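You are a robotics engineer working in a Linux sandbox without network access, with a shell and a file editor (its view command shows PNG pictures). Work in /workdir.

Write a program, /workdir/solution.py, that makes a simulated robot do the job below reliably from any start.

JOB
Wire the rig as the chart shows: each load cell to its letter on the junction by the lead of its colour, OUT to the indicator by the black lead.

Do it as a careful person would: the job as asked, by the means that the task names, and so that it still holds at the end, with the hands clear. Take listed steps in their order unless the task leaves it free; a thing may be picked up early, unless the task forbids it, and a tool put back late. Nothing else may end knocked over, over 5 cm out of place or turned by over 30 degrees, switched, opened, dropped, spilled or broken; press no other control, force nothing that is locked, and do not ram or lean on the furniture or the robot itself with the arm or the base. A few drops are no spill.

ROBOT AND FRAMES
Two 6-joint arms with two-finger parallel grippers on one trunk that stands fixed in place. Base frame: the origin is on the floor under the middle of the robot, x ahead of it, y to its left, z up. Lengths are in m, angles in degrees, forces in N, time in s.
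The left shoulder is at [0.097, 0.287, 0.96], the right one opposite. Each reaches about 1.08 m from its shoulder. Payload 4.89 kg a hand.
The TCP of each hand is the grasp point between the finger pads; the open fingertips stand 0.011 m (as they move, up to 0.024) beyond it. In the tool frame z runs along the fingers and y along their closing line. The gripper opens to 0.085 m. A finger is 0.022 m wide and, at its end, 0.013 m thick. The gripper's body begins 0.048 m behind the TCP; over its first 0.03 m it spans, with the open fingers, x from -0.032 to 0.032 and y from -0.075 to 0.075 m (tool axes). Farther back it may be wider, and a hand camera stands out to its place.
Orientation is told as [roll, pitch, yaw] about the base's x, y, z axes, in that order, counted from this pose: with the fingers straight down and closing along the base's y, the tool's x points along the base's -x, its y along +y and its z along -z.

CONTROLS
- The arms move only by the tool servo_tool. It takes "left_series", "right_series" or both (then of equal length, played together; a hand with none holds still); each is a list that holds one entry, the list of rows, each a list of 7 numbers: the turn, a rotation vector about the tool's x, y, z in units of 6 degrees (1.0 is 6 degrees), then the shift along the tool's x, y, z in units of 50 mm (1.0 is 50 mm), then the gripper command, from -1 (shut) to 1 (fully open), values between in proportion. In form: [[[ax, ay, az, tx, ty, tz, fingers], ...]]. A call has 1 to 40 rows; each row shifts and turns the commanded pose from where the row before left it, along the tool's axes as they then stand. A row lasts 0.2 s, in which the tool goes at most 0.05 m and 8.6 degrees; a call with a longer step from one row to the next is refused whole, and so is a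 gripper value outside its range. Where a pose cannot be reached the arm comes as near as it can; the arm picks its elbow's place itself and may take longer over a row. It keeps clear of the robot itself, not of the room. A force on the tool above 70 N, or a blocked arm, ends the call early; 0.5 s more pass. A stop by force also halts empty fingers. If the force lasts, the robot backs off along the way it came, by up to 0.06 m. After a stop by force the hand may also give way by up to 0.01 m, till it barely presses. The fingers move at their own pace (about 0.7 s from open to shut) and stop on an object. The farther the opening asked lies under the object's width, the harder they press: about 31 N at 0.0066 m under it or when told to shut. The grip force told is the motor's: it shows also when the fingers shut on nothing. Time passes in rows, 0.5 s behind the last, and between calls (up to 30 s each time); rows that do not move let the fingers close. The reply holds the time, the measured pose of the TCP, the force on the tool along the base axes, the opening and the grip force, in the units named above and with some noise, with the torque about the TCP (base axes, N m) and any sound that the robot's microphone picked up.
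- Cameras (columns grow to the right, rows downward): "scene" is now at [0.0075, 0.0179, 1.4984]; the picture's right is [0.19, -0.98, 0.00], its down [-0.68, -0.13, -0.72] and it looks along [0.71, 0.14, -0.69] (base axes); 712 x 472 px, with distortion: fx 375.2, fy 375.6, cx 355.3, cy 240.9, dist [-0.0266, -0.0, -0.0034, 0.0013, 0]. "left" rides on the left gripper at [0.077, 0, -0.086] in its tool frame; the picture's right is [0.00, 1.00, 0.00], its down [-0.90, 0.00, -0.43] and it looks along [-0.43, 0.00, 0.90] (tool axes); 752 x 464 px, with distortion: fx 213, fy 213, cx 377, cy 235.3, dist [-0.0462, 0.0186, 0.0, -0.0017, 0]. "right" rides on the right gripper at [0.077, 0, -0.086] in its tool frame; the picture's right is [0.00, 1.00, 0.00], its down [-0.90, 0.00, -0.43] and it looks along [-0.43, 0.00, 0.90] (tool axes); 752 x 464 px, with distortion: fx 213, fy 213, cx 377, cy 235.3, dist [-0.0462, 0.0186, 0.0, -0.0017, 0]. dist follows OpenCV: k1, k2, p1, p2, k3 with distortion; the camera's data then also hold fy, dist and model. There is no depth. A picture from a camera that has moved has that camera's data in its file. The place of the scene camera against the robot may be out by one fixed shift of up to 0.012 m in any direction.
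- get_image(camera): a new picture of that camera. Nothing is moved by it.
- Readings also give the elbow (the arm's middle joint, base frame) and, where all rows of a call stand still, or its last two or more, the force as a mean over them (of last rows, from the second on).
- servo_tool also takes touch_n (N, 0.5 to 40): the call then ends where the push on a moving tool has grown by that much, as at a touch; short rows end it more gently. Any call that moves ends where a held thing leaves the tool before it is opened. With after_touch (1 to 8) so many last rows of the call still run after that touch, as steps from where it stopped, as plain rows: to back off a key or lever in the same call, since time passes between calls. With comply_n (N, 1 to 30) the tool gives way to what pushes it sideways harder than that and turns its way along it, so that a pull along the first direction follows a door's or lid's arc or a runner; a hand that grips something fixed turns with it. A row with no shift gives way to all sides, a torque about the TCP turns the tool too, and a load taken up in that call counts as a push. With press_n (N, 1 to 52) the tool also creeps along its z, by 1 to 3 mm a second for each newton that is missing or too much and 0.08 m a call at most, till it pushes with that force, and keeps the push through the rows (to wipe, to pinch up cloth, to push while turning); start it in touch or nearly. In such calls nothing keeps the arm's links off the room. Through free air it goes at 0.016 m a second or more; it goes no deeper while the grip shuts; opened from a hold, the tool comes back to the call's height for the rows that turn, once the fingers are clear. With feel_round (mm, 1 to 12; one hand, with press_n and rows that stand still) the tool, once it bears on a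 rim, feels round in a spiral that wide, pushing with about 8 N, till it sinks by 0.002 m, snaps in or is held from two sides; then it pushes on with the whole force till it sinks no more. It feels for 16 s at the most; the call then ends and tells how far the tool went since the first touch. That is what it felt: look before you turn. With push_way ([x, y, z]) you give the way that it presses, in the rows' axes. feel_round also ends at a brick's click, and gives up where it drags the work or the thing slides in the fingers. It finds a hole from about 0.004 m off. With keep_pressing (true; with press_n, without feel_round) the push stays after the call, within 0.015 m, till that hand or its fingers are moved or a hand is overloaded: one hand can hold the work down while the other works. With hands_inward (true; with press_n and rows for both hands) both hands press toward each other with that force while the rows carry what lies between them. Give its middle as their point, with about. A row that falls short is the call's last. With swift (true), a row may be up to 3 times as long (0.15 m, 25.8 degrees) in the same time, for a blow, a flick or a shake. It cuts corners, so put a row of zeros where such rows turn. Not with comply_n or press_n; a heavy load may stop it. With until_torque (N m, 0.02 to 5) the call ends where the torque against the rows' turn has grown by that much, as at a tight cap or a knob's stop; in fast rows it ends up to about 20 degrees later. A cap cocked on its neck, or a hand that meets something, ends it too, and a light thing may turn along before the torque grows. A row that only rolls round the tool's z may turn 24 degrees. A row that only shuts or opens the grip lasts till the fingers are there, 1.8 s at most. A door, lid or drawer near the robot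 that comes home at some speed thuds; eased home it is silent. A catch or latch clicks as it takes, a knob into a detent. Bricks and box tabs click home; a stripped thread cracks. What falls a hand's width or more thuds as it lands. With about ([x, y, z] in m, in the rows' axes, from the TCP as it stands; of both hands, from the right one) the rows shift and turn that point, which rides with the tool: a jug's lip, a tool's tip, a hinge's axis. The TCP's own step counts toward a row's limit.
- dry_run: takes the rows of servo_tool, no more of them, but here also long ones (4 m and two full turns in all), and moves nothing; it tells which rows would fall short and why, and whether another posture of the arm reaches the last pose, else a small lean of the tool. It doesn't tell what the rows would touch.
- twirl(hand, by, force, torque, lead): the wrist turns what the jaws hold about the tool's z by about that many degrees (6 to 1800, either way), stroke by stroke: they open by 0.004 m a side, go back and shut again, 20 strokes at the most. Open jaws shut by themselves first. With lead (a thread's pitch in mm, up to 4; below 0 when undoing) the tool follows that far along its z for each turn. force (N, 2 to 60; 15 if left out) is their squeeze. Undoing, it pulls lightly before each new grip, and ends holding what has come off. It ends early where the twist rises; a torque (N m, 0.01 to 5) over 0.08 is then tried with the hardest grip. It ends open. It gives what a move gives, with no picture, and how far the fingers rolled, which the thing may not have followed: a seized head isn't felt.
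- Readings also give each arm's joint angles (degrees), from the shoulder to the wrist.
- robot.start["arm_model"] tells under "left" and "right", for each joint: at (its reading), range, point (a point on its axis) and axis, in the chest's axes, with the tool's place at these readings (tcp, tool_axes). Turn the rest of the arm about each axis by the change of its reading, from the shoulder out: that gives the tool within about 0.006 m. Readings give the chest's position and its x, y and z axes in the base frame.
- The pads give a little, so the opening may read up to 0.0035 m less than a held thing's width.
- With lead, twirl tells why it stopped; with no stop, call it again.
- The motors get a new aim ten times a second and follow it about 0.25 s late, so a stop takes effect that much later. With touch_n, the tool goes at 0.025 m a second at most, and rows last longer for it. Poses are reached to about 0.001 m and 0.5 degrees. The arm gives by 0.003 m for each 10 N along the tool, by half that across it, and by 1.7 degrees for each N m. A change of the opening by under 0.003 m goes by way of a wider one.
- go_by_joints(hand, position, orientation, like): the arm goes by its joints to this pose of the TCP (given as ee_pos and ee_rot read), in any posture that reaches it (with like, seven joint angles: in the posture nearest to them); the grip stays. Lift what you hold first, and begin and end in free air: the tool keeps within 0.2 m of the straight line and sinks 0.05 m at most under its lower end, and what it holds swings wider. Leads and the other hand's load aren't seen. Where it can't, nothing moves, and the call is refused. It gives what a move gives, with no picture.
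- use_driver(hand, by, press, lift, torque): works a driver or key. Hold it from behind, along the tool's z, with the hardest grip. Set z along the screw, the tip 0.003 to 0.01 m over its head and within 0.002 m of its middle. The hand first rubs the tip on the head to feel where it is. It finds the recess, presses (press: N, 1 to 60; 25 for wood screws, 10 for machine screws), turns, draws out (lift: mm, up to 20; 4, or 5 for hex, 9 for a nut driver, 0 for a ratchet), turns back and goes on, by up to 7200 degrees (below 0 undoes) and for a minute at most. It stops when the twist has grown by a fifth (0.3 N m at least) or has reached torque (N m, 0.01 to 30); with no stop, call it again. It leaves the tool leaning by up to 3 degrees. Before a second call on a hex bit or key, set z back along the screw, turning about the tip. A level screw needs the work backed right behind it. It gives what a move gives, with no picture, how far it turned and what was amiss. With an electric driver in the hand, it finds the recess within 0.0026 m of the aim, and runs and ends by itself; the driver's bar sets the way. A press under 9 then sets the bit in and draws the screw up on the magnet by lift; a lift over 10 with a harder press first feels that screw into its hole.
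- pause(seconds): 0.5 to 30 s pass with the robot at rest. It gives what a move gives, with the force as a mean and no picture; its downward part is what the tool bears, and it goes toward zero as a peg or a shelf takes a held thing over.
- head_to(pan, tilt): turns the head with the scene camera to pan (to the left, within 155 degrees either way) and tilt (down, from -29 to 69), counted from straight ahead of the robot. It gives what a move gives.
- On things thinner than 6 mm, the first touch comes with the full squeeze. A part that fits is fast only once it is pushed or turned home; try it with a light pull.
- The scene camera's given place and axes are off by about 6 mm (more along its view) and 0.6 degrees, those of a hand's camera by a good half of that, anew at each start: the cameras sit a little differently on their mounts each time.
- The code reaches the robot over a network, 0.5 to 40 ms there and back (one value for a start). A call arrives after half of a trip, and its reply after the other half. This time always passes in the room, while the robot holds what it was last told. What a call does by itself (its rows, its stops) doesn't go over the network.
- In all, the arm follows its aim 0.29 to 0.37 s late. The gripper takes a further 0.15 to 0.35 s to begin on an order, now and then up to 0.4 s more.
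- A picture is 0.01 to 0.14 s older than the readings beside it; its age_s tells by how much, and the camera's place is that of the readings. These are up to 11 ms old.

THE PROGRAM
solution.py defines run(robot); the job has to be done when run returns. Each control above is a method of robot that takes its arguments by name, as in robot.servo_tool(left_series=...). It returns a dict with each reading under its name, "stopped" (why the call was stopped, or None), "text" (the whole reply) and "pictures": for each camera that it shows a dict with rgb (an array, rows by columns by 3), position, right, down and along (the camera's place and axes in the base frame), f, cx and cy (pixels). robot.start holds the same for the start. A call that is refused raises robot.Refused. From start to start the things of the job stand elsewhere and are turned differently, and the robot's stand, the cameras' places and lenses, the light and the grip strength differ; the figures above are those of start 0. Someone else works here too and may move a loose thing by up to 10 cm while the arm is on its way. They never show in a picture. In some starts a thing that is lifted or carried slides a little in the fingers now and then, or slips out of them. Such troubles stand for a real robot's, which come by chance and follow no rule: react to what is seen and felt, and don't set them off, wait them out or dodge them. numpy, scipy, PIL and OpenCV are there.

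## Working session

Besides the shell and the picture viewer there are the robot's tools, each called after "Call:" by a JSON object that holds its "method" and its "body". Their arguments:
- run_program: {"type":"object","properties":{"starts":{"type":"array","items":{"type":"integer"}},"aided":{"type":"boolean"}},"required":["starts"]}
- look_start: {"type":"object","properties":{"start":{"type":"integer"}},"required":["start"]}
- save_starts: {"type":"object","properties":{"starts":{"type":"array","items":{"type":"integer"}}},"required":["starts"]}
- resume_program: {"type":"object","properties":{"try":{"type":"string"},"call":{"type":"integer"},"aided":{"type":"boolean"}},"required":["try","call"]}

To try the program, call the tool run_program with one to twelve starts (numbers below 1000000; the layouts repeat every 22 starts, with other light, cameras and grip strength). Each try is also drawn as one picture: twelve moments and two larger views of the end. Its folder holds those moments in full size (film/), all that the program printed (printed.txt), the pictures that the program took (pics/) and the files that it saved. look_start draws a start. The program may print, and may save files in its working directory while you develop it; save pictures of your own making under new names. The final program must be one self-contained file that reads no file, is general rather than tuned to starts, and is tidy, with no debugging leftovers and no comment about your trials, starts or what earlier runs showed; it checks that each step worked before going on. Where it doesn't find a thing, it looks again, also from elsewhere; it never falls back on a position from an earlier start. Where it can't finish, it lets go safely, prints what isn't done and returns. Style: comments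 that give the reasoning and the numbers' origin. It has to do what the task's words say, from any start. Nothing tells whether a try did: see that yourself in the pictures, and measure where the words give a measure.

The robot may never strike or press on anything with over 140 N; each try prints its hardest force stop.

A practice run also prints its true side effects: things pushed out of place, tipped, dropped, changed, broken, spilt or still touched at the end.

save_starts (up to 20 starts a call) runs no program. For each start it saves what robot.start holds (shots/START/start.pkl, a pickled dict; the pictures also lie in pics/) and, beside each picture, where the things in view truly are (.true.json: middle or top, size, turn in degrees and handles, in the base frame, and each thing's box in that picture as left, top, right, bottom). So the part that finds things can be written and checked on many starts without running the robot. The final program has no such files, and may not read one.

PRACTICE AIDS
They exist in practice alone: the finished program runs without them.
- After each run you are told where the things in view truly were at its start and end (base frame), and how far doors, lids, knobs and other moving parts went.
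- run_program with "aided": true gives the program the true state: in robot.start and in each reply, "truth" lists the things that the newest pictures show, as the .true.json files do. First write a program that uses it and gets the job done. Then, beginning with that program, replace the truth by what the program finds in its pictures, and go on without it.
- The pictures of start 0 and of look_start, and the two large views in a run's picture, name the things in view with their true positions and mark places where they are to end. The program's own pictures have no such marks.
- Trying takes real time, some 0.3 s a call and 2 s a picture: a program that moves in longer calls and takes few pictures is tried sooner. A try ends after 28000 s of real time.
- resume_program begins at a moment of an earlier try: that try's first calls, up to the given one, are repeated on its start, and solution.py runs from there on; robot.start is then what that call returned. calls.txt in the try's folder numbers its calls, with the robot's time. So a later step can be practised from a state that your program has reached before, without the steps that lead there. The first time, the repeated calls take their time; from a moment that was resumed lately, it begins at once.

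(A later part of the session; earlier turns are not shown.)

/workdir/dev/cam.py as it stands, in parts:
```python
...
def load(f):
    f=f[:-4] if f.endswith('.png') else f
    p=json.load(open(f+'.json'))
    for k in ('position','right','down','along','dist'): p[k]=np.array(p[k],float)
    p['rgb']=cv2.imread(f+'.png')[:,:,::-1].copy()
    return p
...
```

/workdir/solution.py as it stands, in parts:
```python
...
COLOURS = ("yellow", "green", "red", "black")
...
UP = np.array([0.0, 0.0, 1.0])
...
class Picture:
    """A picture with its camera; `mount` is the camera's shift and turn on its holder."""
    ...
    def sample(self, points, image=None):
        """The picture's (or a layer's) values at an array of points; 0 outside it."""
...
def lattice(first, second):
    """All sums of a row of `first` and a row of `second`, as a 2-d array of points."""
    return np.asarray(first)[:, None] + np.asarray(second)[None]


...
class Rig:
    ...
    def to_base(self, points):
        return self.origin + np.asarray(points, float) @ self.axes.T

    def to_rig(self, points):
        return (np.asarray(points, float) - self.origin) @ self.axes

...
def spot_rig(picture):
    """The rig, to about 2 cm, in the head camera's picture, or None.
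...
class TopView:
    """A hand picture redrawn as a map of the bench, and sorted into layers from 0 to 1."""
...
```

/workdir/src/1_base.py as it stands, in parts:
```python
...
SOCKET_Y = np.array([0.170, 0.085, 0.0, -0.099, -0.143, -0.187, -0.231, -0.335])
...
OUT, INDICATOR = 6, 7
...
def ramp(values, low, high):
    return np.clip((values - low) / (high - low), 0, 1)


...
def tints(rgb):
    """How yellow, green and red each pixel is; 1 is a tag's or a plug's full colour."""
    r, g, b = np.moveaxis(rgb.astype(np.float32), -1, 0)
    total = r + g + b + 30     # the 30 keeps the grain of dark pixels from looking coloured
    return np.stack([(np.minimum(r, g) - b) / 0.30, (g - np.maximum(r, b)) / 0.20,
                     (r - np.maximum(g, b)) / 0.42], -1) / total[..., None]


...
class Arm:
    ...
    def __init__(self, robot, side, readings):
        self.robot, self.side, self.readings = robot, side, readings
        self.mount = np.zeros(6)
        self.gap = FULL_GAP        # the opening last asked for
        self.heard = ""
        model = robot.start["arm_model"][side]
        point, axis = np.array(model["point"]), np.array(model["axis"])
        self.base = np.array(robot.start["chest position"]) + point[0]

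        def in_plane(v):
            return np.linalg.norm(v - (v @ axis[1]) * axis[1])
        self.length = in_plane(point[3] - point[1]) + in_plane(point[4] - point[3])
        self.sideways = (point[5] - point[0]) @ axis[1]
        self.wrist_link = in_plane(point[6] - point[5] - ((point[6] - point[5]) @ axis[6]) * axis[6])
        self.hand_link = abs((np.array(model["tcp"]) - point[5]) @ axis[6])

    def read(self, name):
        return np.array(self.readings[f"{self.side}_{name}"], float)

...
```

```bash
cd /workdir && cat src/2_rig.py && cat src/3_see.py && cat dev/tail_survey.py && cat dev/build.sh
```

```text
# --------------------------------------------------------------------- the rig
@dataclass
class Rig:
    origin: np.ndarray
    yaw: float

    def __post_init__(self):
        self.axes = turn("z", self.yaw)

    def to_base(self, points):
        return self.origin + np.asarray(points, float) @ self.axes.T

    def to_rig(self, points):
        return (np.asarray(points, float) - self.origin) @ self.axes

    def socket(self, index):
        return self.to_base([0, SOCKET_Y[index], SOCKET_Z])

    def pose(self, point, heading=0.0, lean=0.0, roll=0.0):
        return self.to_base(point), tool_axes(self.yaw + heading, lean, roll)


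def spot_rig(picture):
    """The rig, to about 2 cm, in the head camera's picture, or None.

    Seen from above at the height of their tops, the cells are three patches of
    different colours with bare gaps, the junction is light and the indicator dark.
    """
    cell = 0.004
    xs, ys = np.arange(0.5, 1.25, cell), np.arange(-0.7, 1.0, cell)
    level = BENCH_Z + 0.07
    top = picture.sample(lattice(np.outer(xs, [1, 0, 0]), np.outer(ys, [0, 1, 0]) + level * UP))
    colour = cv2.blur(np.clip(tints(top), 0, 1), (7, 9))
    vivid, grey = colour.max(2), top.astype(np.float32).mean(2)
    light = np.minimum(grey / np.percentile(grey[grey > 0], 70), 1)
    best, rig = 3.3, None      # the rig in full view scores about 4.5, the bare room about 2.5
    for yaw in range(-30, 31, 2):
        axes = turn("z", yaw)[:2, :2]

        def at(layer, x, y):
            down, right = axes @ [x, y] / cell
            return cv2.warpAffine(layer, np.array([[1, 0, right], [0, 1, down]]), layer.shape[1::-1],
                                  flags=cv2.INTER_LINEAR | cv2.WARP_INVERSE_MAP)
        tags = np.array([at(colour, 0.002, y) for y in SOCKET_Y[:3]])
        score = tags.max(3).sum(0) + tags.max(0).sum(2)
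        score -= sum(at(vivid, 0.002, y) for y in np.arange(-0.5, 3) * SOCKET_Y[1])
        for y in SOCKET_Y[3:7]:
            score += 0.3 * (at(light, 0.008, y) - at(light, -0.016, y)) + 0.2 * at(light, 0.03, y)
        score -= 0.2 * sum(at(light, 0, SOCKET_Y[INDICATOR] - y) for y in (0.025, 0.065, 0.095))
        i, j = np.unravel_index(score.argmax(), score.shape)
        if score[i, j] > best:
            best, rig = score[i, j], Rig(np.array([xs[i], ys[j], BENCH_Z]), float(yaw))
    return rig


def front_view(picture, rig, y, half_width, half_height, cell):
    """The rig's front around socket height as if seen square on, with the point of each pixel."""
    across, down = (np.arange(-round(h / cell), round(h / cell) + 1) * cell for h in (half_width, half_height))
    points = rig.to_base(lattice(np.outer(SOCKET_Z - down, UP), np.outer(y - across, [0, 1, 0])))
    return picture.sample(points, picture.rgb.astype(np.float32).mean(2)), points


def hole_match(grey, cell, dark_front=False):
    """Likeness (up to 1) to a socket: a dark 6.4 mm dot or, on a dark front, its bright rim."""
    n = int(0.0075 / cell)
    radius = np.hypot(*np.mgrid[-n:n + 1, -n:n + 1]) * cell
    if dark_front:
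        pattern = np.exp(-((radius - 0.0038) / 0.0009) ** 2) - 0.3 * (radius < 0.0028)
    else:
        pattern = ramp(radius, 0.0027, 0.0037)
    return np.pad(cv2.matchTemplate(grey, pattern.astype(np.float32), cv2.TM_CCOEFF_NORMED), n)


def match_row(picture, rig):
    """Shifts and turns a rough rig till its row of sockets lies on a hand picture's dots; or None."""
    cell, half_width, half_height = 0.001, 0.32, 0.06
    middle = SOCKET_Y[:INDICATOR].mean()
    match = hole_match(front_view(picture, rig, middle, half_width, half_height, cell)[0], cell)
    camera = rig.to_rig(picture.position)
    shifts = np.array(list(itertools.product(np.arange(-0.04, 0.04, 0.002), np.arange(-0.03, 0.03, 0.0015),
                                             np.arange(-0.024, 0.024, 0.0015)))) + [0, middle, 0]
    best, found = 0.7, None    # mean likeness of the best five of the seven dots
    for yaw in np.arange(-6, 6.1, 0.75):
        along = turn("z", yaw)[:, 1]
        sights = lattice(shifts, np.outer(SOCKET_Y[:INDICATOR] - middle, along) + SOCKET_Z * UP) - camera
        on_front = camera - sights * camera[0] / sights[..., :1]
        rows = np.rint((SOCKET_Z + half_height - on_front[..., 2]) / cell).astype(int)
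        columns = np.rint((middle + half_width - on_front[..., 1]) / cell).astype(int)
        scores = np.sort(match[rows.clip(0, len(match) - 1), columns.clip(0, match.shape[1] - 1)])[:, 2:].mean(1)
        if scores.max() > best:
            best, found = scores.max(), Rig(rig.to_base(shifts[scores.argmax()] - middle * along), rig.yaw + yaw)
    return found


def find_hole(picture, rig, index, within):
    """The pixel of an empty socket within so far of where the rig has it, or None."""
    sight = rig.socket(index) - picture.position
    if unit(sight) @ rig.axes[:, 0] < 0.55 or np.linalg.norm(sight) > 0.36:
        return None            # too slanted or too small (under 4 pixels) to be exact
    cell = 0.0004
    grey, points = front_view(picture, rig, SOCKET_Y[index], within + 0.0075, within + 0.0075, cell)
    match = hole_match(grey, cell, index == INDICATOR)
    i, j = np.unravel_index(match.argmax(), match.shape)
    if match[i, j] < (0.75 if index == INDICATOR else 0.88):
        return None

    def summit(a, b, c):
        return np.clip((a - c) / (2 * (a - 2 * b + c)), -0.5, 0.5)
    point = (points[i, j] + summit(*match[i - 1:i + 2, j]) * (points[1, 0] - points[0, 0])
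             + summit(*match[i, j - 1:j + 2]) * (points[0, 1] - points[0, 0]))
    return picture.project(point)


def calibrate(views, rig):
    """Fits the rig's place and both cameras' mounts to the sockets seen in (arm, picture) views.

    A mount's error turns with the hand while the sockets stay, so views from
    hands turned different ways tell the two apart.
    """
    arms = list(dict.fromkeys(arm for arm, _ in views))
    for within in (0.012, 0.004):
        seen = []
        for arm, picture in views:
            picture = Picture(picture.data, arm.mount)
            holes = {k: find_hole(picture, rig, k, within) for k in range(len(SOCKET_Y))}
            holes = {k: pixel for k, pixel in holes.items() if pixel is not None}
            if holes:
                seen.append((arms.index(arm), picture.data, list(holes), np.array(list(holes.values()))))
        if not seen:
            return rig, 0, np.inf

        def misses(x):
            trial, mounts = Rig(x[:3], np.degrees(x[3])), x[4:].reshape(-1, 6)
            sockets = np.array([trial.socket(k) for k in range(len(SOCKET_Y))])
            pixels = [Picture(data, mounts[a]).project(sockets[ks]) - uv for a, data, ks, uv in seen]
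            # A dot is good to 0.15 pixels; a mount is off by about 4 mm and 0.4 degrees.
            return np.concatenate([np.ravel(np.vstack(pixels)) / 0.15, np.ravel(mounts / np.repeat([0.004, 0.007], 3))])
        start = np.concatenate([rig.origin, [np.radians(rig.yaw)]] + [arm.mount for arm in arms])
        fit = least_squares(misses, start, loss="soft_l1", f_scale=2, x_scale=0.001)
        rig = Rig(fit.x[:3], np.degrees(fit.x[3]))
        for arm, mount in zip(arms, fit.x[4:].reshape(-1, 6)):
            arm.mount = mount
    good_views = min(sum(a == i and len(ks) > 2 for a, _, ks, _ in seen) for i in range(len(arms)))
    return rig, good_views, np.median(np.abs(fit.fun[:-6 * len(arms)])) * 0.15


# ----------------------------------------------------------- plugs and cables
# Along a plug, from its middle: black boot -24..-14 mm, coloured body -14..7,
# metal ring 7..15, pin 15..25.  Body and ring are 16 mm thick, the cable 4.
PLUG_RADIUS, PIN_TIP, RING_FRONT, BOOT_END = 0.008, 0.025, 0.015, -0.024
OWN = -1                       # stands for the layer of the plug's own colour


def direction(heading, rise=0.0):
    heading, rise = np.radians(heading), np.radians(rise)
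    return np.stack([np.cos(heading) * np.cos(rise), np.sin(heading) * np.cos(rise),
                     np.sin(rise) * np.ones_like(heading)], -1)


def fingertip(gap):
    """How far the fingertips stand beyond the TCP: they swing on 57.5 mm links, from 11 to 24 mm."""
    return np.sqrt(0.0575 ** 2 - (gap / 2 - 0.0055) ** 2) - 0.033


@dataclass
class Plug:
    colour: int
    pose: np.ndarray           # x, y, z in the rig frame, heading and rise of the pin in degrees
    score: float = 0.0

    @property
    def centre(self):
        return self.pose[:3]

    def point(self, along):
        return self.centre + along * direction(*self.pose[3:])


class TopView:
    """A hand picture redrawn as a map of the bench, and sorted into layers from 0 to 1."""

    def __init__(self, picture, rig, arm, middle, half_size, cell):
        self.camera, self.cell = rig.to_rig(picture.position), cell
        self.corner = np.asarray(middle[:2]) - half_size
        xs, ys = (self.corner[i] + np.arange(0, 2 * half_size[i], cell) for i in (0, 1))
        self.points = lattice(np.outer(xs, [1, 0, 0]), np.outer(ys, [0, 1, 0]) + PLUG_RADIUS * UP)
        points = rig.to_base(self.points)
        u, v = np.moveaxis(picture.project(points), -1, 0)
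        finger_row = picture.project(arm.position + arm.axes @ [0.013, 0, fingertip(arm.gap) + 0.001])[1]
        self.seen = (u > 0) & (u < picture.rgb.shape[1] - 1) & (v > 0) & (v < finger_row)
        self.rgb = picture.sample(points)
        on_bench = self.seen & (self.points[..., 0] < -0.004)

        # The bare bench under this light and shadow: a median over 5 cm, which no plug can sway.
        skip = max(round(0.002 / cell), 1)
        small, known = self.rgb[::skip, ::skip], on_bench[::skip, ::skip]
        nearest = ndimage.distance_transform_edt(~known, return_distances=False, return_indices=True)
        mirrored = np.clip(2 * nearest - np.indices(known.shape), 0, np.reshape(known.shape, (2, 1, 1)) - 1)
        bench = cv2.medianBlur(small[tuple(np.where(known[tuple(mirrored)], mirrored, nearest))], 25)
        bench = cv2.resize(cv2.blur(bench.astype(np.float32), (3, 3)), self.rgb.shape[1::-1])
        ratio = (self.rgb + np.float32(5)) / (bench + 5)

        colour = ramp(tints(self.rgb), 0.2, 0.7)
        plain = 1 - colour.max(2)
        # Against the blue bench, black stands out most in blue and metal in red.
        black = ramp(-ratio[..., 2], -0.85, -0.5) * plain
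        metal = ramp(ratio[..., 0], 1.05, 1.4) * plain
        self.layers = (np.dstack([colour, black, metal]) * self.seen[..., None]).astype(np.float32)

    def at(self, points, layer):
        """A layer's values where the camera sees these points of the rig frame."""
        image = np.ascontiguousarray(self.layers[..., layer]) if np.ndim(layer) == 0 else layer
        sight = points - self.camera
        flat = (self.camera[:2] + sight[..., :2] * (PLUG_RADIUS - self.camera[2]) / sight[..., 2:] - self.corner)
        flat = (flat / self.cell).astype(np.float32).reshape(-1, flat.shape[-2], 2)
        return cv2.remap(image, flat[..., 1], flat[..., 0], cv2.INTER_LINEAR).reshape(points.shape[:-1])

    def covers(self, point):
        return self.at(point + 0.022 * direction(np.arange(0, 360, 45.0)), self.seen.astype(np.float32)).min() > 0.5


def outline(along, across, radius, outward, layer, weight):
    """Points on a plug's edge, on both sides of it; sizes in mm, `outward` along the plug (0: sideways)."""
    return [(s / 1000, side * t / 1000, np.sqrt(radius ** 2 - t ** 2) / 1000, outward, layer, weight)
            for s in along for t in across for side in (-1, 1)]


LYING_EDGES = np.array(
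    outline((-11, -8, -5, -2, 1, 4), (8,), 8, 0, OWN, 1) + outline((-14,), (5.2, 6.4), 7.6, -1, OWN, 1)
    + outline((7,), (1, 3.5, 6), 8, 1, OWN, 1) + outline((7,), (1, 3.5, 6), 8, -1, METAL, 1)
    + outline((9.5, 12.5), (8,), 8, 0, METAL, 1) + outline((15,), (4.5, 6.3), 8, 1, METAL, 0.7)
    + outline((21,), (3,), 3, 0, METAL, 0.5) + outline((-19, -22), (3.2,), 3.2, 0, BLACK, 1))


def edge_score(view, colour, poses, edges, margins):
    """For each pose, how much more of the right layer lies inside the plug's outline than outside."""
    axis = direction(poses[:, 3], poses[:, 4])[:, None]
    sight = unit(view.camera - poses[:, None, :3])
    ahead = (sight * axis).sum(-1, keepdims=True)
    top = unit(sight - ahead * axis)
    side, lengthwise = np.cross(top, axis), unit(axis - ahead * sight)
    along, across, height, outward = (edges[None, :, i, None] for i in range(4))
    # Where an end face is turned to the camera, its far rim is the outline.
    far_rim = (np.abs(along) > 0.01) & (outward * ahead > 0)
    points = poses[:, None, :3] + along * axis + across * side + np.where(far_rim, -height, height) * top
    normal = np.where(outward == 0, np.sign(across) * side, outward * lengthwise)
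    score = np.zeros(len(poses))
    for layer in np.unique(edges[:, 4]):
        these = edges[:, 4] == layer
        steps = np.concatenate([-np.array(margins), margins])[:, None, None, None]
        values = view.at(points[:, these] + steps * normal[:, these], colour if layer == OWN else int(layer))
        score -= (np.sign(steps[..., 0]) * values).sum(0) @ edges[these, 5]
    return score / len(margins) / edges[:, 5].sum()


def climb(score, pose, spread, rounds=7):
    """The best pose near this one, by drawing ever closer round the best samples."""
    draws = np.random.default_rng(0)
    spread = np.diag(np.asarray(spread, float))
    for _ in range(rounds):
        poses = np.vstack([pose, pose + draws.normal(size=(250, len(pose))) @ spread])
        scores = score(poses)
        best = poses[np.argsort(-scores)[:25]]
        pose, spread = best[0], 0.3 * spread + 0.7 * np.linalg.qr((best - best[0]) / 5, mode="r")
    return pose, scores.max()


def plug_score(views, colour, poses, margins=(0.0008, 0.002)):
    return np.mean([edge_score(view, colour, poses, LYING_EDGES, margins) for view in views], 0)


def find_plugs(view, colours):
    """The plugs of these colours that lie on the bench in this view."""
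    tries = np.array(list(itertools.product(*[np.arange(-0.006, 0.007, 0.003)] * 2, [0], range(0, 360, 15), [0])))
    tries[:, :3] += 0.003 * direction(tries[:, 3])     # the body's middle is 3 mm behind the plug's
    plugs = []
    for colour in colours:
        width = round(0.011 / view.cell)
        solid = cv2.blur(view.layers[..., colour] * (view.points[..., 0] < 0.004), (width, width))
        solid = cv2.GaussianBlur(solid, (0, 0), 0.002 / view.cell)
        peaks = (solid > 0.55) & (solid == ndimage.maximum_filter(solid, width))
        for point in view.points[peaks][np.argsort(-solid[peaks])[:25]]:
            poses = tries + [*point, 0, 0]
            scores = plug_score([view], colour, poses, (0.003,))
            if scores.max() > 0.25:
                pose, score = climb(lambda p: plug_score([view], colour, p), poses[scores.argmax()],
                                    (0.0015, 0.0015, 1e-9, 7, 1e-9), 4)
                plugs.append(Plug(colour, pose, score))
    return distinct(plugs)


def distinct(plugs):
    """The best of those that are one and the same plug."""
    kept = []
    for plug in sorted(plugs, key=lambda p: -p.score):
        if all(np.linalg.norm(plug.centre - other.centre) > (0.015 if other.colour == plug.colour else 0.01)
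               for other in kept):
            kept.append(plug)
    return kept


import time, pickle
def run(robot):
    rd = dict(robot.start)
    L, R = Arm(robot, 'left', rd), Arm(robot, 'right', rd)
    park = lambda a: (a.base + [0.45, 0.22*np.sign(a.base[1]) if a.side == 'left' else 0, 0.1], tool_axes(0))
    L.move(park(L)); R.move(park(R))
    pic = Picture(robot.get_image(camera='scene')['pictures']['scene'])
    rig = spot_rig(pic); print('coarse', rig)
    L.move(rig.pose([-0.11, -0.03, 0.14], 0, 45))
    p = L.look(); t = time.time(); rig = match_row(p, rig); print('row', rig, time.time()-t)
    views = [(L, p)]
    for pt, o in [([-0.09, -0.10, 0.13], (35, 35, 0)), ([-0.09, 0.03, 0.13], (-35, 35, 0)), ([-0.10, 0.04, 0.12], (0, 8, 0)), ([-0.09, -0.15, 0.13], (0, 35, -30)), ([-0.09, -0.25, 0.12], (0, 35, 30))]:
        ps = rig.pose(pt, *o); print(L.posture(*ps))
        L.move(ps); views.append((L, L.look()))
    print(calibrate(views, rig))
    rig = calibrate(views, rig)[0]
    shots = []
    def shot(a, tag):
        a.note(robot.pause(seconds=0.5)); r = robot.get_image(camera=a.side)
        shots.append(dict(tag=tag, side=a.side, data=r['pictures'][a.side], truth=r.get('truth'), pos=a.position, axes=a.axes, gap=float(a.read('finger_gap'))))
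        return r.get('truth')
    for y in (-0.28, -0.05, 0.18):
        ps = rig.pose([-0.10, y, 0.18], 0, 5, 0); print(L.posture(*ps))
        L.move(ps); shot(L, 'over')
    T = robot.get_image(camera='scene')['truth']
    tr = {}
    for s in shots+[dict(truth=T)]:
        for t in s['truth']: tr[(t['name'], tuple(t['centre']))] = t
    for c in ('black', 'red'):
        lead = [t for t in tr.values() if t['name'] == c+' lead'][0]
        pl = [t for t in tr.values() if t['name'] == c+' plug'][0]
        ce = np.array(pl['centre']); end = min(np.array(lead['corners']), key=lambda e: np.linalg.norm(e-ce))
        h = np.degrees(np.arctan2(*(ce-end)[1::-1]))
        ax = tool_axes(h, 10)
        pos = ce + [0, 0, 0.09] + 0.02*unit(ce-end)
        if L.reaches(pos, ax) and rig.to_rig(pos)[0] < -0.06: L.move((pos, ax), gap=0.034); shot(L, 'close')
    L.move((L.position+[0, 0, 0.1], L.axes), park(L))
    for pt, o in [([-0.10, -0.28, 0.13], (0, 45, 0)), ([-0.09, -0.30, 0.13], (35, 35, 0)), ([-0.10, -0.22, 0.13], (10, 35, -30)), ([-0.11, -0.32, 0.14], (15, 15, 0))]:
        ps = rig.pose(pt, *o); print(R.posture(*ps))
        R.move(ps); views.append((R, R.look()))
    R.move(rig.pose([-0.10, -0.35, 0.18], 0, 5, 0)); shot(R, 'over')
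    t = time.time(); rig, n, e = calibrate(views, rig); print(rig, n, e, time.time()-t)
    for a in (L, R): print(a.side, (a.mount[:3]*1000).round(1), np.degrees(a.mount[3:]).round(2))
    pickle.dump(dict(shots=shots, rig=(rig.origin, rig.yaw), mounts={'left': L.mount, 'right': R.mount}, views=[(a.side, p.data) for a, p in views], scene=pic.data, truth=list(tr.values())), open('survey.pkl', 'wb'))
#!/bin/bash
cd /workdir; cat src/*.py "$@" > solution.py; python3 -c "import ast;ast.parse(open('solution.py').read())" && wc -l solution.py
```

```bash
cd /workdir && cat tmp/t7.py && cat dev/sheet.py && ls runs/010_start30 && nproc && free -g
```

```text
import sys,glob,pickle,types,time; sys.path.insert(0,'.')
from solution import *
from PIL import Image
res=[];ims=[]
for f in sorted(glob.glob('runs/0[01][09]*/survey.pkl')):
    d=pickle.load(open(f,'rb')); rig=Rig(*d['rig'])
    T=[]
    for t in d['truth']:
        if 'plug' in t['name']:
            c=t['name'].split()[0]; ce=np.array(t['centre'])
            lead=[x for x in d['truth'] if x['name']==c+' lead'][0]
            end=min(np.array(lead['corners']),key=lambda e:np.linalg.norm(e-ce))
            T.append((COLOURS.index(c),rig.to_rig(ce),np.degrees(np.arctan2(*(ce-end)[1::-1]))))
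    for s in d['shots']:
        p=Picture(s['data'],d['mounts'][s['side']]); arm=types.SimpleNamespace(position=s['pos'],axes=s['axes'],gap=s['gap'])
        cam=rig.to_rig(p.position); t0=time.time()
        v=TopView(p,rig,arm,[-0.14,cam[1]],np.array([0.17,0.25]),0.001) if s['tag']=='over' else TopView(p,rig,arm,rig.to_rig(s['pos']),np.array([0.09,0.09]),0.0005)
        P=find_plugs(v,range(4)); dt=time.time()-t0
        used=set()
        for c,ce,h in T:
            if not v.covers(ce): continue
            m=[q for q in P if q.colour==c and np.linalg.norm(q.centre-ce)<0.008]
            if m: used.add(id(m[0])); res.append((s['tag']=='over',c,m[0].score,np.linalg.norm(m[0].centre-ce)*1000,abs(wrap(m[0].pose[3]-h)),dt))
            if not m or m[0].score<0.42 or res[-1][3]>3 or res[-1][4]>12: print(f[5:16],s['tag'],COLOURS[c],ce.round(3),(ce-cam).round(2),np.round(res[-1][2:5],2) if m else 'MISS')
        for q in P:
            if id(q) not in used and q.score>0.25 and v.covers(q.centre): print('   false',f[5:16],COLOURS[q.colour],q.pose.round(3),round(q.score,2))
        if s['tag']=='over' and 'start11' in f or 'start32' in f and s['tag']=='over':
            Ly=v.layers; o=Ly[...,0:1]*[255,255,0]+Ly[...,1:2]*[0,255,0]+Ly[...,2:3]*[255,0,0]+Ly[...,3:4]*[0,80,255]+Ly[...,4:5]*[255,255,255]
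            ims.append(np.clip(o,0,255).astype(np.uint8)[::-1,::-1])
res=np.array(res,float)
for o in (1,0):
  for c in range(4):
    r=res[(res[:,0]==o)&(res[:,1]==c)]
    if len(r): print(o,COLOURS[c],len(r),'score',np.percentile(r[:,2],[0,10,50]).round(2),'mm',np.percentile(r[:,3],[50,90,100]).round(1),'deg',np.percentile(r[:,4],[50,90,100]).round(1),'t',r[:,5].mean().round(2))
Image.fromarray(np.vstack([np.hstack(ims[0:3][::-1]),np.hstack(ims[4:7][::-1])])).save('tmp/a.png')
import sys, numpy as np, cv2
# usage: sheet.py out cols scale rot180 files...
out, cols, sc, rot = sys.argv[1], int(sys.argv[2]), float(sys.argv[3]), int(sys.argv[4])
ims=[]
for f in sys.argv[5:]:
    crop=None
    if ':' in f: f,c=f.split(':'); crop=list(map(int,c.split(',')))
    im=cv2.imread(f)
    if crop: im=im[crop[1]:crop[3],crop[0]:crop[2]]
    if rot and 'scene' not in f: im=im[::-1,::-1]
    im=cv2.resize(im,None,fx=sc,fy=sc,interpolation=cv2.INTER_CUBIC if sc>1 else cv2.INTER_AREA)
    cv2.putText(im,f.split('/')[-1][:-4],(4,14),0,0.45,(0,0,255),1)
    ims.append(im)
H=max(i.shape[0] for i in ims);W=max(i.shape[1] for i in ims)
o=np.zeros((H*((len(ims)+cols-1)//cols),W*cols,3),np.uint8)
for k,i in enumerate(ims): o[(k//cols)*H:(k//cols)*H+i.shape[0],(k%cols)*W:(k%cols)*W+i.shape[1]]=i
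cv2.imwrite(out,o)
calls.txt
film
film.png
pics
printed.txt
solution.py
survey.pkl
2
               total        used        free      shared  buff/cache   available
Mem:               3           0           3           0           0           3
Swap:              0           0           0
```

View /workdir/tmp/a.png

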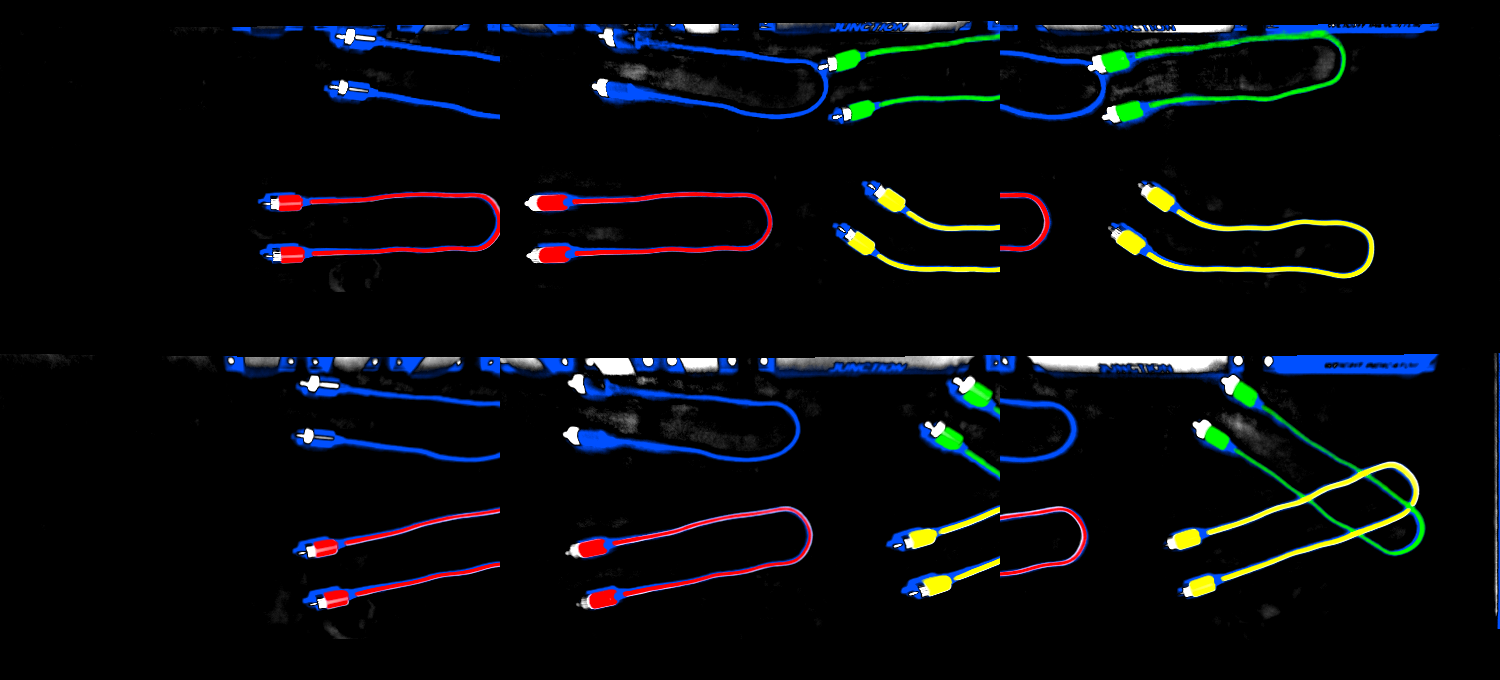

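```bash
cd /workdir && cat > tmp/t8.py <<'E'
import sys,glob,pickle,types,time; sys.path.insert(0,'.')
from solution import *
from PIL import Image
ims=[]
for f in sorted(glob.glob('runs/0[01][09]*/survey.pkl')):
    d=pickle.load(open(f,'rb')); rig=Rig(*d['rig'])
    out=f[5:16]
    for side in ('left','right'):
        s=[s for s in d['shots'] if s['side']==side and s['tag']=='over'][0 if side=='right' else 1]
        p=Picture(s['data'],d['mounts'][side])
        pts=rig.to_base(lattice(np.outer(np.arange(-0.25,-0.03,0.005),[1,0,0]),np.outer(np.arange(-0.4,0.1,0.005),[0,1,0])))
        b=p.sample(pts).reshape(-1,3); b=np.median(b[b.sum(1)>0],0)
        v=[Picture(x,d['mounts'][side]) for sd,x in d['views'] if sd==side][0]
        pts=rig.to_base(lattice(np.outer(np.arange(0.025,0.035,0.002),UP),np.outer(np.arange(-0.24,-0.09,0.002),[0,1,0])))
        j=np.median(v.sample(pts).reshape(-1,3),0)
        out+=f' | {side} bench {b} {(b/b.mean()).round(2)} junc {j} {(j/j.mean()).round(2)}'
        if side=='left' and any(k in f for k in ('30','25','28','11')): ims.append(p.rgb[::-1,::-1])
    print(out)
Image.fromarray(np.vstack([np.hstack(ims[:2]),np.hstack(ims[2:4])])).save('tmp/a.png')
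E
python3 tmp/t8.py
```

```text
009_start1/ | left bench [110. 129. 150.] [0.85 0.99 1.16] junc [124.5 129.  124. ] [0.99 1.03 0.99] | right bench [106. 117. 131.] [0.9  0.99 1.11] junc [124. 120. 110.] [1.05 1.02 0.93]
009_start11 | left bench [128. 144. 151.] [0.91 1.02 1.07] junc [148.  147.  126.5] [1.05 1.05 0.9 ] | right bench [101. 114. 122.] [0.9  1.01 1.09] junc [126. 125. 108.] [1.05 1.04 0.9 ]
010_start22 | left bench [103. 125. 149.] [0.82 0.99 1.19] junc [113. 120. 119.] [0.96 1.02 1.01] | right bench [104. 122. 144.] [0.84 0.99 1.17] junc [119. 121. 117.] [1.   1.02 0.98]
010_start24 | left bench [118. 133. 144.] [0.9  1.01 1.09] junc [132. 131. 117.] [1.04 1.03 0.92] | right bench [118. 132. 143.] [0.9  1.01 1.09] junc [130. 127. 113.] [1.05 1.03 0.92]
010_start25 | left bench [122. 141. 166.] [0.85 0.99 1.16] junc [128. 131. 129.] [0.99 1.01 1.  ] | right bench [101. 123. 151.] [0.81 0.98 1.21] junc [127. 134. 133.] [0.97 1.02 1.01]
010_start26 | left bench [124. 135. 144.] [0.92 1.   1.07] junc [132. 128. 113.] [1.06 1.03 0.91] | right bench [116. 129. 140.] [0.9  1.01 1.09] junc [137. 133. 117.] [1.06 1.03 0.91]
010_start27 | left bench [116. 133. 150.] [0.87 1.   1.13] junc [119. 121. 113.] [1.01 1.03 0.96] | right bench [129. 151. 174.] [0.85 1.   1.15] junc [142. 144. 136.] [1.01 1.02 0.97]
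010_start28 | left bench [101. 123. 153.] [0.8  0.98 1.22] junc [106. 114. 117.] [0.94 1.01 1.04] | right bench [ 92. 109. 134.] [0.82 0.98 1.2 ] junc [104. 106. 107.] [0.98 1.   1.01]
010_start29 | left bench [ 94. 107. 117.] [0.89 1.01 1.1 ] junc [121. 121. 109.] [1.03 1.03 0.93] | right bench [ 87. 100. 112.] [0.87 1.   1.12] junc [109. 110. 100.] [1.03 1.03 0.94]
010_start30 | left bench [112. 135. 169.] [0.81 0.97 1.22] junc [127. 134. 139.] [0.95 1.   1.04] | right bench [104. 122. 149.] [0.83 0.98 1.19] junc [128. 130. 131.] [0.99 1.   1.01]
010_start31 | left bench [112. 130. 157.] [0.84 0.98 1.18] junc [119. 121. 120.] [0.99 1.01 1.  ] | right bench [ 98. 117. 144.] [0.82 0.98 1.2 ] junc [125. 130. 131.] [0.97 1.01 1.02]
010_start32 | left bench [ 95. 114. 130.] [0.84 1.01 1.15] junc [122. 129. 121.] [0.98 1.04 0.98] | right bench [108. 126. 143.] [0.86 1.   1.14] junc [127. 129. 120.] [1.01 1.03 0.96]
```

View /workdir/tmp/a.png

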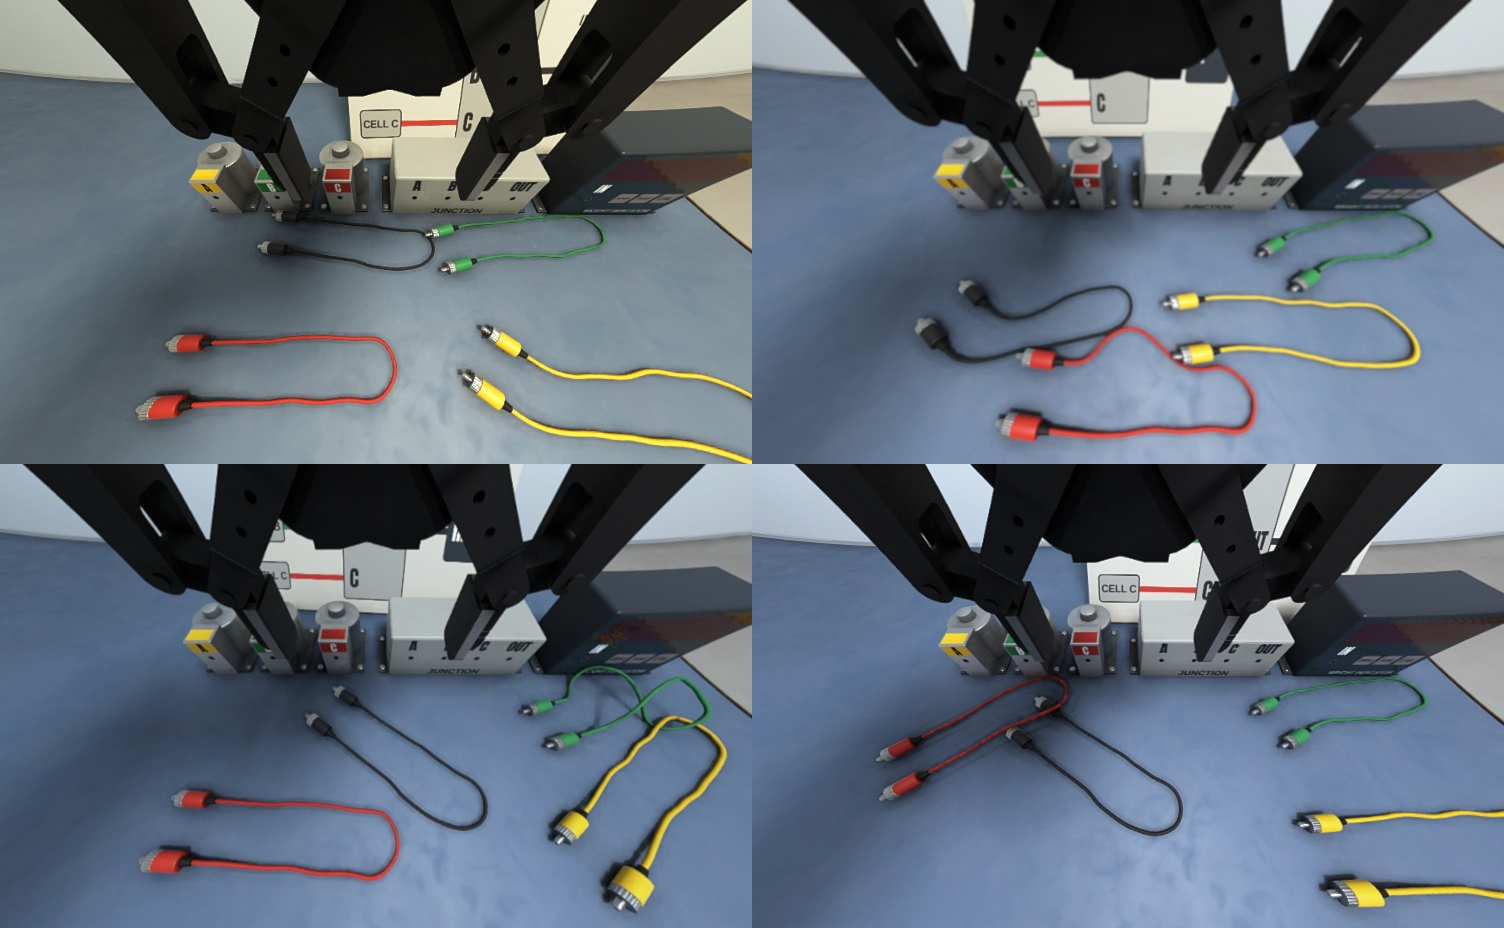

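```bash
cd /workdir && cat > tmp/t8.py <<'E'
import sys,glob,pickle,types,time; sys.path.insert(0,'.')
from solution import *
from PIL import Image
ims=[]
for f in ['runs/010_start30/survey.pkl','runs/009_start11/survey.pkl']:
    d=pickle.load(open(f,'rb')); rig=Rig(*d['rig'])
    ce=np.mean([rig.to_rig(t['centre']) for t in d['truth'] if t['name']=='black plug'],0)
    a=[];b=[]
    for s in d['shots'][1:5]:
        p=Picture(s['data'],d['mounts'][s['side']]); arm=types.SimpleNamespace(position=s['pos'],axes=s['axes'],gap=s['gap'])
        v=TopView(p,rig,arm,ce,np.array([0.06,0.07]),0.0004)
        Ly=v.layers; o=Ly[...,0:1]*[255,255,0]+Ly[...,1:2]*[0,255,0]+Ly[...,2:3]*[255,0,0]+Ly[...,3:4]*[0,80,255]+Ly[...,4:5]*[255,255,255]
        a.append(np.clip(v.rgb*1.6,0,255).astype(np.uint8)[::-1,::-1]); b.append(np.clip(o,0,255).astype(np.uint8)[::-1,::-1])
    ims+=[np.hstack(a),np.hstack(b)]
Image.fromarray(np.vstack([i[:,:1400] for i in ims])).save('tmp/a.png')
E
python3 tmp/t8.py
```

```text
(no output)
```

View /workdir/tmp/a.png

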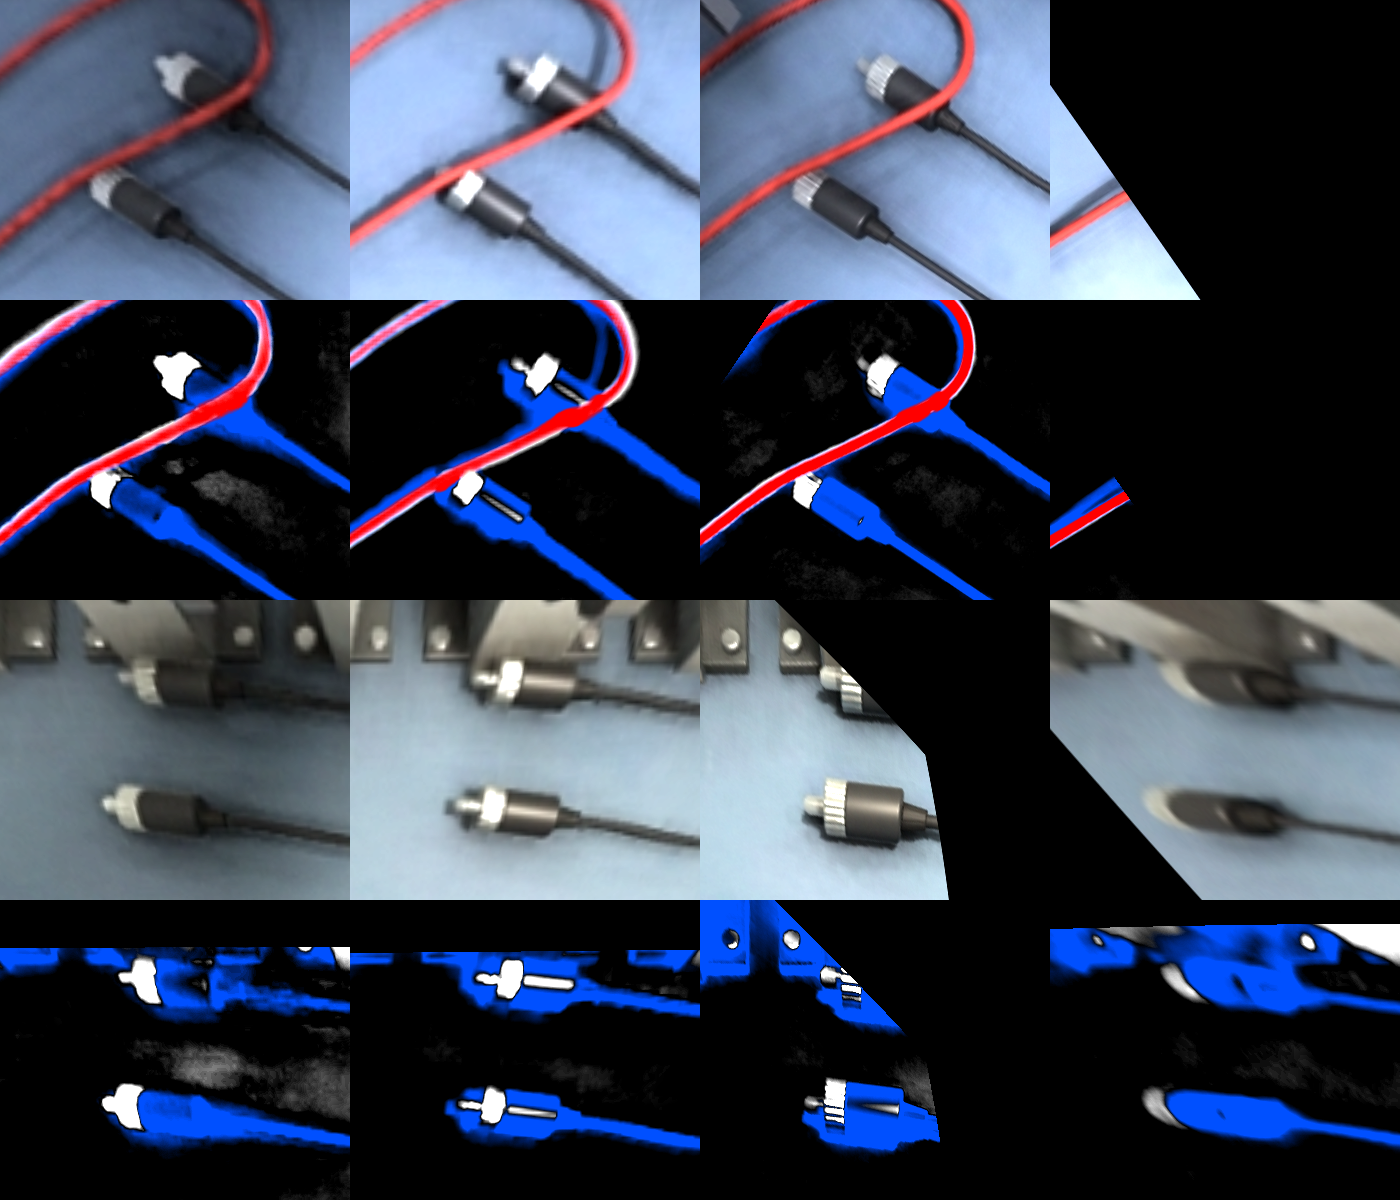

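```bash
cd /workdir && python3 - <<'E'
import re
s=open('src/3_see.py').read()
old=s[s.index("        colour = ramp(tints(self.rgb), 0.2, 0.7)"):s.index("        self.layers = (np.dstack")]
new='''        colour = ramp(tints(self.rgb * arm.balance), 0.15, 0.6)
        plain = 1 - colour.max(2)
        # Against the blue bench, black stands out most in blue and metal in red.  A shadow
        # keeps the bench's hue, while on grey things red gains some 35 % on blue.
        grey = ramp(ratio[..., 0] / ratio[..., 2], 1.05, 1.25)
        black = ramp(-ratio[..., 2], -0.9, -0.6) * (0.3 + 0.7 * grey) * plain
        metal = ramp(ratio[..., 0], 1.05, 1.4) * (0.3 + 0.7 * grey) * plain
'''
s=s.replace(old,new)
open('src/3_see.py','w').write(s)
s=open('src/1_base.py').read()
s=s.replace("""        self.mount = np.zeros(6)
        self.gap""","""        self.mount = np.zeros(6)
        self.balance = np.ones(3)  # gains that take the colour cast out of its camera
        self.gap""")
open('src/1_base.py','w').write(s)
s=open('src/2_rig.py').read()
s=s.replace('''def calibrate(views, rig):''','''def colour_balance(picture, rig):
    """Gains that make the junction's bare front, below its sockets, grey."""
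    front = lattice(np.outer(np.arange(0.024, 0.034, 0.002), UP), np.outer(np.linspace(*SOCKET_Y[[3, OUT]]), [0, 1, 0]))
    grey = np.median(picture.sample(rig.to_base(front)), (0, 1)) + 1.0
    return np.clip(grey.mean() / grey, 0.8, 1.25)


def calibrate(views, rig):''')
open('src/2_rig.py','w').write(s)
s=open('tmp/t7.py').read()
s=s.replace("gap=s['gap'])","gap=s['gap'],balance=colour_balance([Picture(x,d['mounts'][sd]) for sd,x in d['views'] if sd==s['side']][0],rig))")
s=s.replace("q.score>0.25 and","q.score>0.3 and")
open('tmp/t7.py','w').write(s)
E
dev/build.sh && python3 tmp/t7.py
```

```text
500 solution.py
010_start25 over black [-0.124  0.128  0.008] [ 0.06  0.18 -0.25] [ 0.58  0.73 68.07]
010_start25 over black [-0.124  0.128  0.008] [ 0.06 -0.05 -0.25] [ 0.46  1.01 67.73]
010_start25 close black [-0.124  0.128  0.008] [ 0.08  0.02 -0.16] [ 0.64  0.75 66.9 ]
010_start28 over green [-0.057 -0.27   0.008] [ 0.13 -0.22 -0.25] [0.42 0.66 0.67]
010_start30 over black [-0.098  0.083  0.008] [ 0.08  0.14 -0.26] [0.38 0.92 2.36]
010_start30 over black [-0.055  0.054  0.008] [ 0.13  0.11 -0.26] MISS
   false 010_start30 red [-5.4000e-02  5.4000e-02  8.0000e-03  5.9961e+01 -0.0000e+00] 0.31
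010_start30 over black [-0.098  0.083  0.008] [ 0.09 -0.09 -0.26] [0.3  3.28 5.74]
010_start30 over black [-0.055  0.054  0.008] [ 0.13 -0.12 -0.26] MISS
010_start32 over black [-0.016  0.107  0.008] [ 0.17 -0.07 -0.25] MISS
1 yellow 65 score [0.5  0.54 0.65] mm [0.8 1.2 1.8] deg [1.6 3.8 4.5] t 0.61
1 green 69 score [0.42 0.54 0.64] mm [0.7 1.2 1.4] deg [1.3 2.8 3.3] t 0.61
1 red 42 score [0.54 0.59 0.7 ] mm [0.6 1.2 1.8] deg [1.  2.1 3.5] t 0.6
1 black 43 score [0.3  0.44 0.58] mm [0.7 1.6 3.3] deg [ 1.7  3.7 68.1] t 0.64
0 red 25 score [0.79 0.83 0.87] mm [0.6 1.2 1.3] deg [0.7 1.9 3.6] t 0.24
0 black 22 score [0.52 0.64 0.69] mm [0.6 1.  1.2] deg [ 1.5  3.2 66.9] t 0.28
```

```bash
cd /workdir && cat > tmp/t9.py <<'E'
import sys,glob,json,pickle; sys.path.insert(0,'.')
from solution import *
L={}
for n in range(22):
    T={}
    for f in glob.glob(f'shots/{n}/pics/*.true.json')+glob.glob(f'shots/{n}/*.true.json'):
        j=json.load(open(f)); j=j if isinstance(j,list) else j.get('things',j)
        for t in j: T[(t['name'],tuple(t['centre']))]=t
    T=list(T.values())
    if n==0: print(sorted(set(t['name'] for t in T))); print([t for t in T if 'lead' in t['name']][0])
    d=pickle.load(open(f'shots/{n}/start.pkl','rb'))
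    L[n]=T
pickle.dump(L,open('tmp/layouts.pkl','wb'))
print([ (t['name'],t['centre']) for t in L[0] if 'lead' not in t['name'] and 'plug' not in t['name']])
E
python3 tmp/t9.py
```

```text
['black lead', 'black plug', 'green lead', 'green plug', 'red lead', 'red plug', 'yellow lead', 'yellow plug']
{'name': 'red lead', 'centre': [0.668, 0.245, 0.743], 'corners': [[0.644, 0.357, 0.748], [0.667, 0.158, 0.742], [0.703, 0.162, 0.742], [0.688, 0.329, 0.748]], 'top_z': 0.748, 'box': [254, 212, 344, 246]}
[]
```

```bash
cd /workdir && cat > tmp/t9.py <<'E'
import sys,glob,json,pickle; sys.path.insert(0,'.')
from solution import *
L=pickle.load(open('tmp/layouts.pkl','rb'))
for n in range(22):
    d=pickle.load(open(f'shots/{n}/start.pkl','rb'))
    rig=spot_rig(Picture(d['pictures']['scene']))
    if rig is None: print(n,None); continue
    rig=Rig(rig.origin,0)
    out=f'{n:2d} {rig.origin[0]:.3f} {rig.origin[1]:.2f}'
    for c in COLOURS:
        out+=' |'+c[0]
        for t in sorted([t for t in L[n] if t['name']==c+' plug'],key=lambda t:-t['centre'][0]):
            p=rig.to_rig(t['centre']); out+=f' {-p[0]*1000:3.0f},{p[1]*1000:4.0f}'+('^' if p[2]>0.0095 else ' ')
    print(out)
E
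python3 tmp/t9.py
```

```text
 0 0.908 0.29 |y 199,-263  237,-281  |g  87,-249  137,-220  |r 208,  56  251,  84  |b 102,  40  153,  29 
 1 0.896 0.28 |y 157,-313  209,-313  |g 121,-178  170,-165  |r 160,  45  206,  31  |b  53, 102  105, 107 
 2 0.916 0.28 |y 207,-186  256,-171  |g  63,-294  105,-324  |r 201, 195  253, 190  |b 108,  85  157, 103 
 3 0.924 0.33 |y 160,-116  211,-122  |g  91,-241  136,-267  |r 217,  35  268,  41  |b 153, 126  195, 156 
 4 0.908 0.27 |y 200,-138  249,-155  |g  60,-180  112,-183  |r 199,  88  249,  75  |b 101, 156  151, 170 
 5 0.912 0.23 |y 209,-152  260,-165  |g  97,-209  148,-216  |r 207,  80  251, 108  |b 104, 135  153, 151 
 6 0.900 0.24 |y 198,-261  241,-289  |g  62,-280  108,-294  |r 174, 133  226, 136  |b  46, -23   88,   8 
7 None
 8 0.892 0.29 |y 187,-268  239,-272  |g  50,-254   96,-278  |r 110, 219  152, 189  |b  52,  42   95,  71 
 9 0.896 0.32 |y 163,-225  215,-230  |g  19,-185   63,-197  |r 146, 212  194, 192  |b  68,  11  120,  14 
10 0.888 0.28 |y 164,-214  211,-229  |g  16,-272   60,-243  |r 173, 111  223, 100  |b  10, 107   61, 112 
11 0.900 0.38 |y 174,-180  216,-150  |g  38,-134   88,-149  |r 179, 156  231, 154  |b  15,  83   66,  89 
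12 0.888 0.24 |y 160,-238  207,-262  |g  48,-328   87,-301  |r 128, 200  176, 182  |b  58,  43  109,  53 
13 0.920 0.28 |y 195,-169  247,-173  |g  92,-212  136,-239  |r  86, 247  130, 220  |b  37, 154   83, 131 
14 0.896 0.35 |y 158,-277  201,-246  |g  57,-257  108,-251  |r 178,  52  229,  43  |b  21, 163   63, 132 
15 0.896 0.28 |y 157,-263  204,-287  |g 104,-121  156,-123  |r 187,  91  236,  77  |b  70,  95  121,  85 
16 0.904 0.27 |y 179,-169  228,-176  |g  60,-216  105,-189  |r  77, 217  129, 224  |b 104, 121  151, 145 
17 0.900 0.33 |y 181,-186  228,-208  |g  62,-108  106,-136  |r  59, 207  110, 218  |b  76,   6  126,  22 
18 0.884 0.26 |y 156,-279  208,-277  |g  83,-159  132,-176  |r 122, 247  168, 224  |b  28, 177   80, 181 
19 0.864 0.28 |y 135,-183  183,-203  |g -16,-297   33,-278  |r 160, 178  210, 192  |b  49,  54   92,  84 
20 0.904 0.28 |y  57,-266  108,-265  |g  38,-138   86,-119  |r  93, 239  141, 221  |b  53, 145  105, 148 
21 0.900 0.33 |y 179,-237  230,-245  |g  36,-232   86,-217  |r 196, 161  247, 156  |b  58,  17  110,  11 
```

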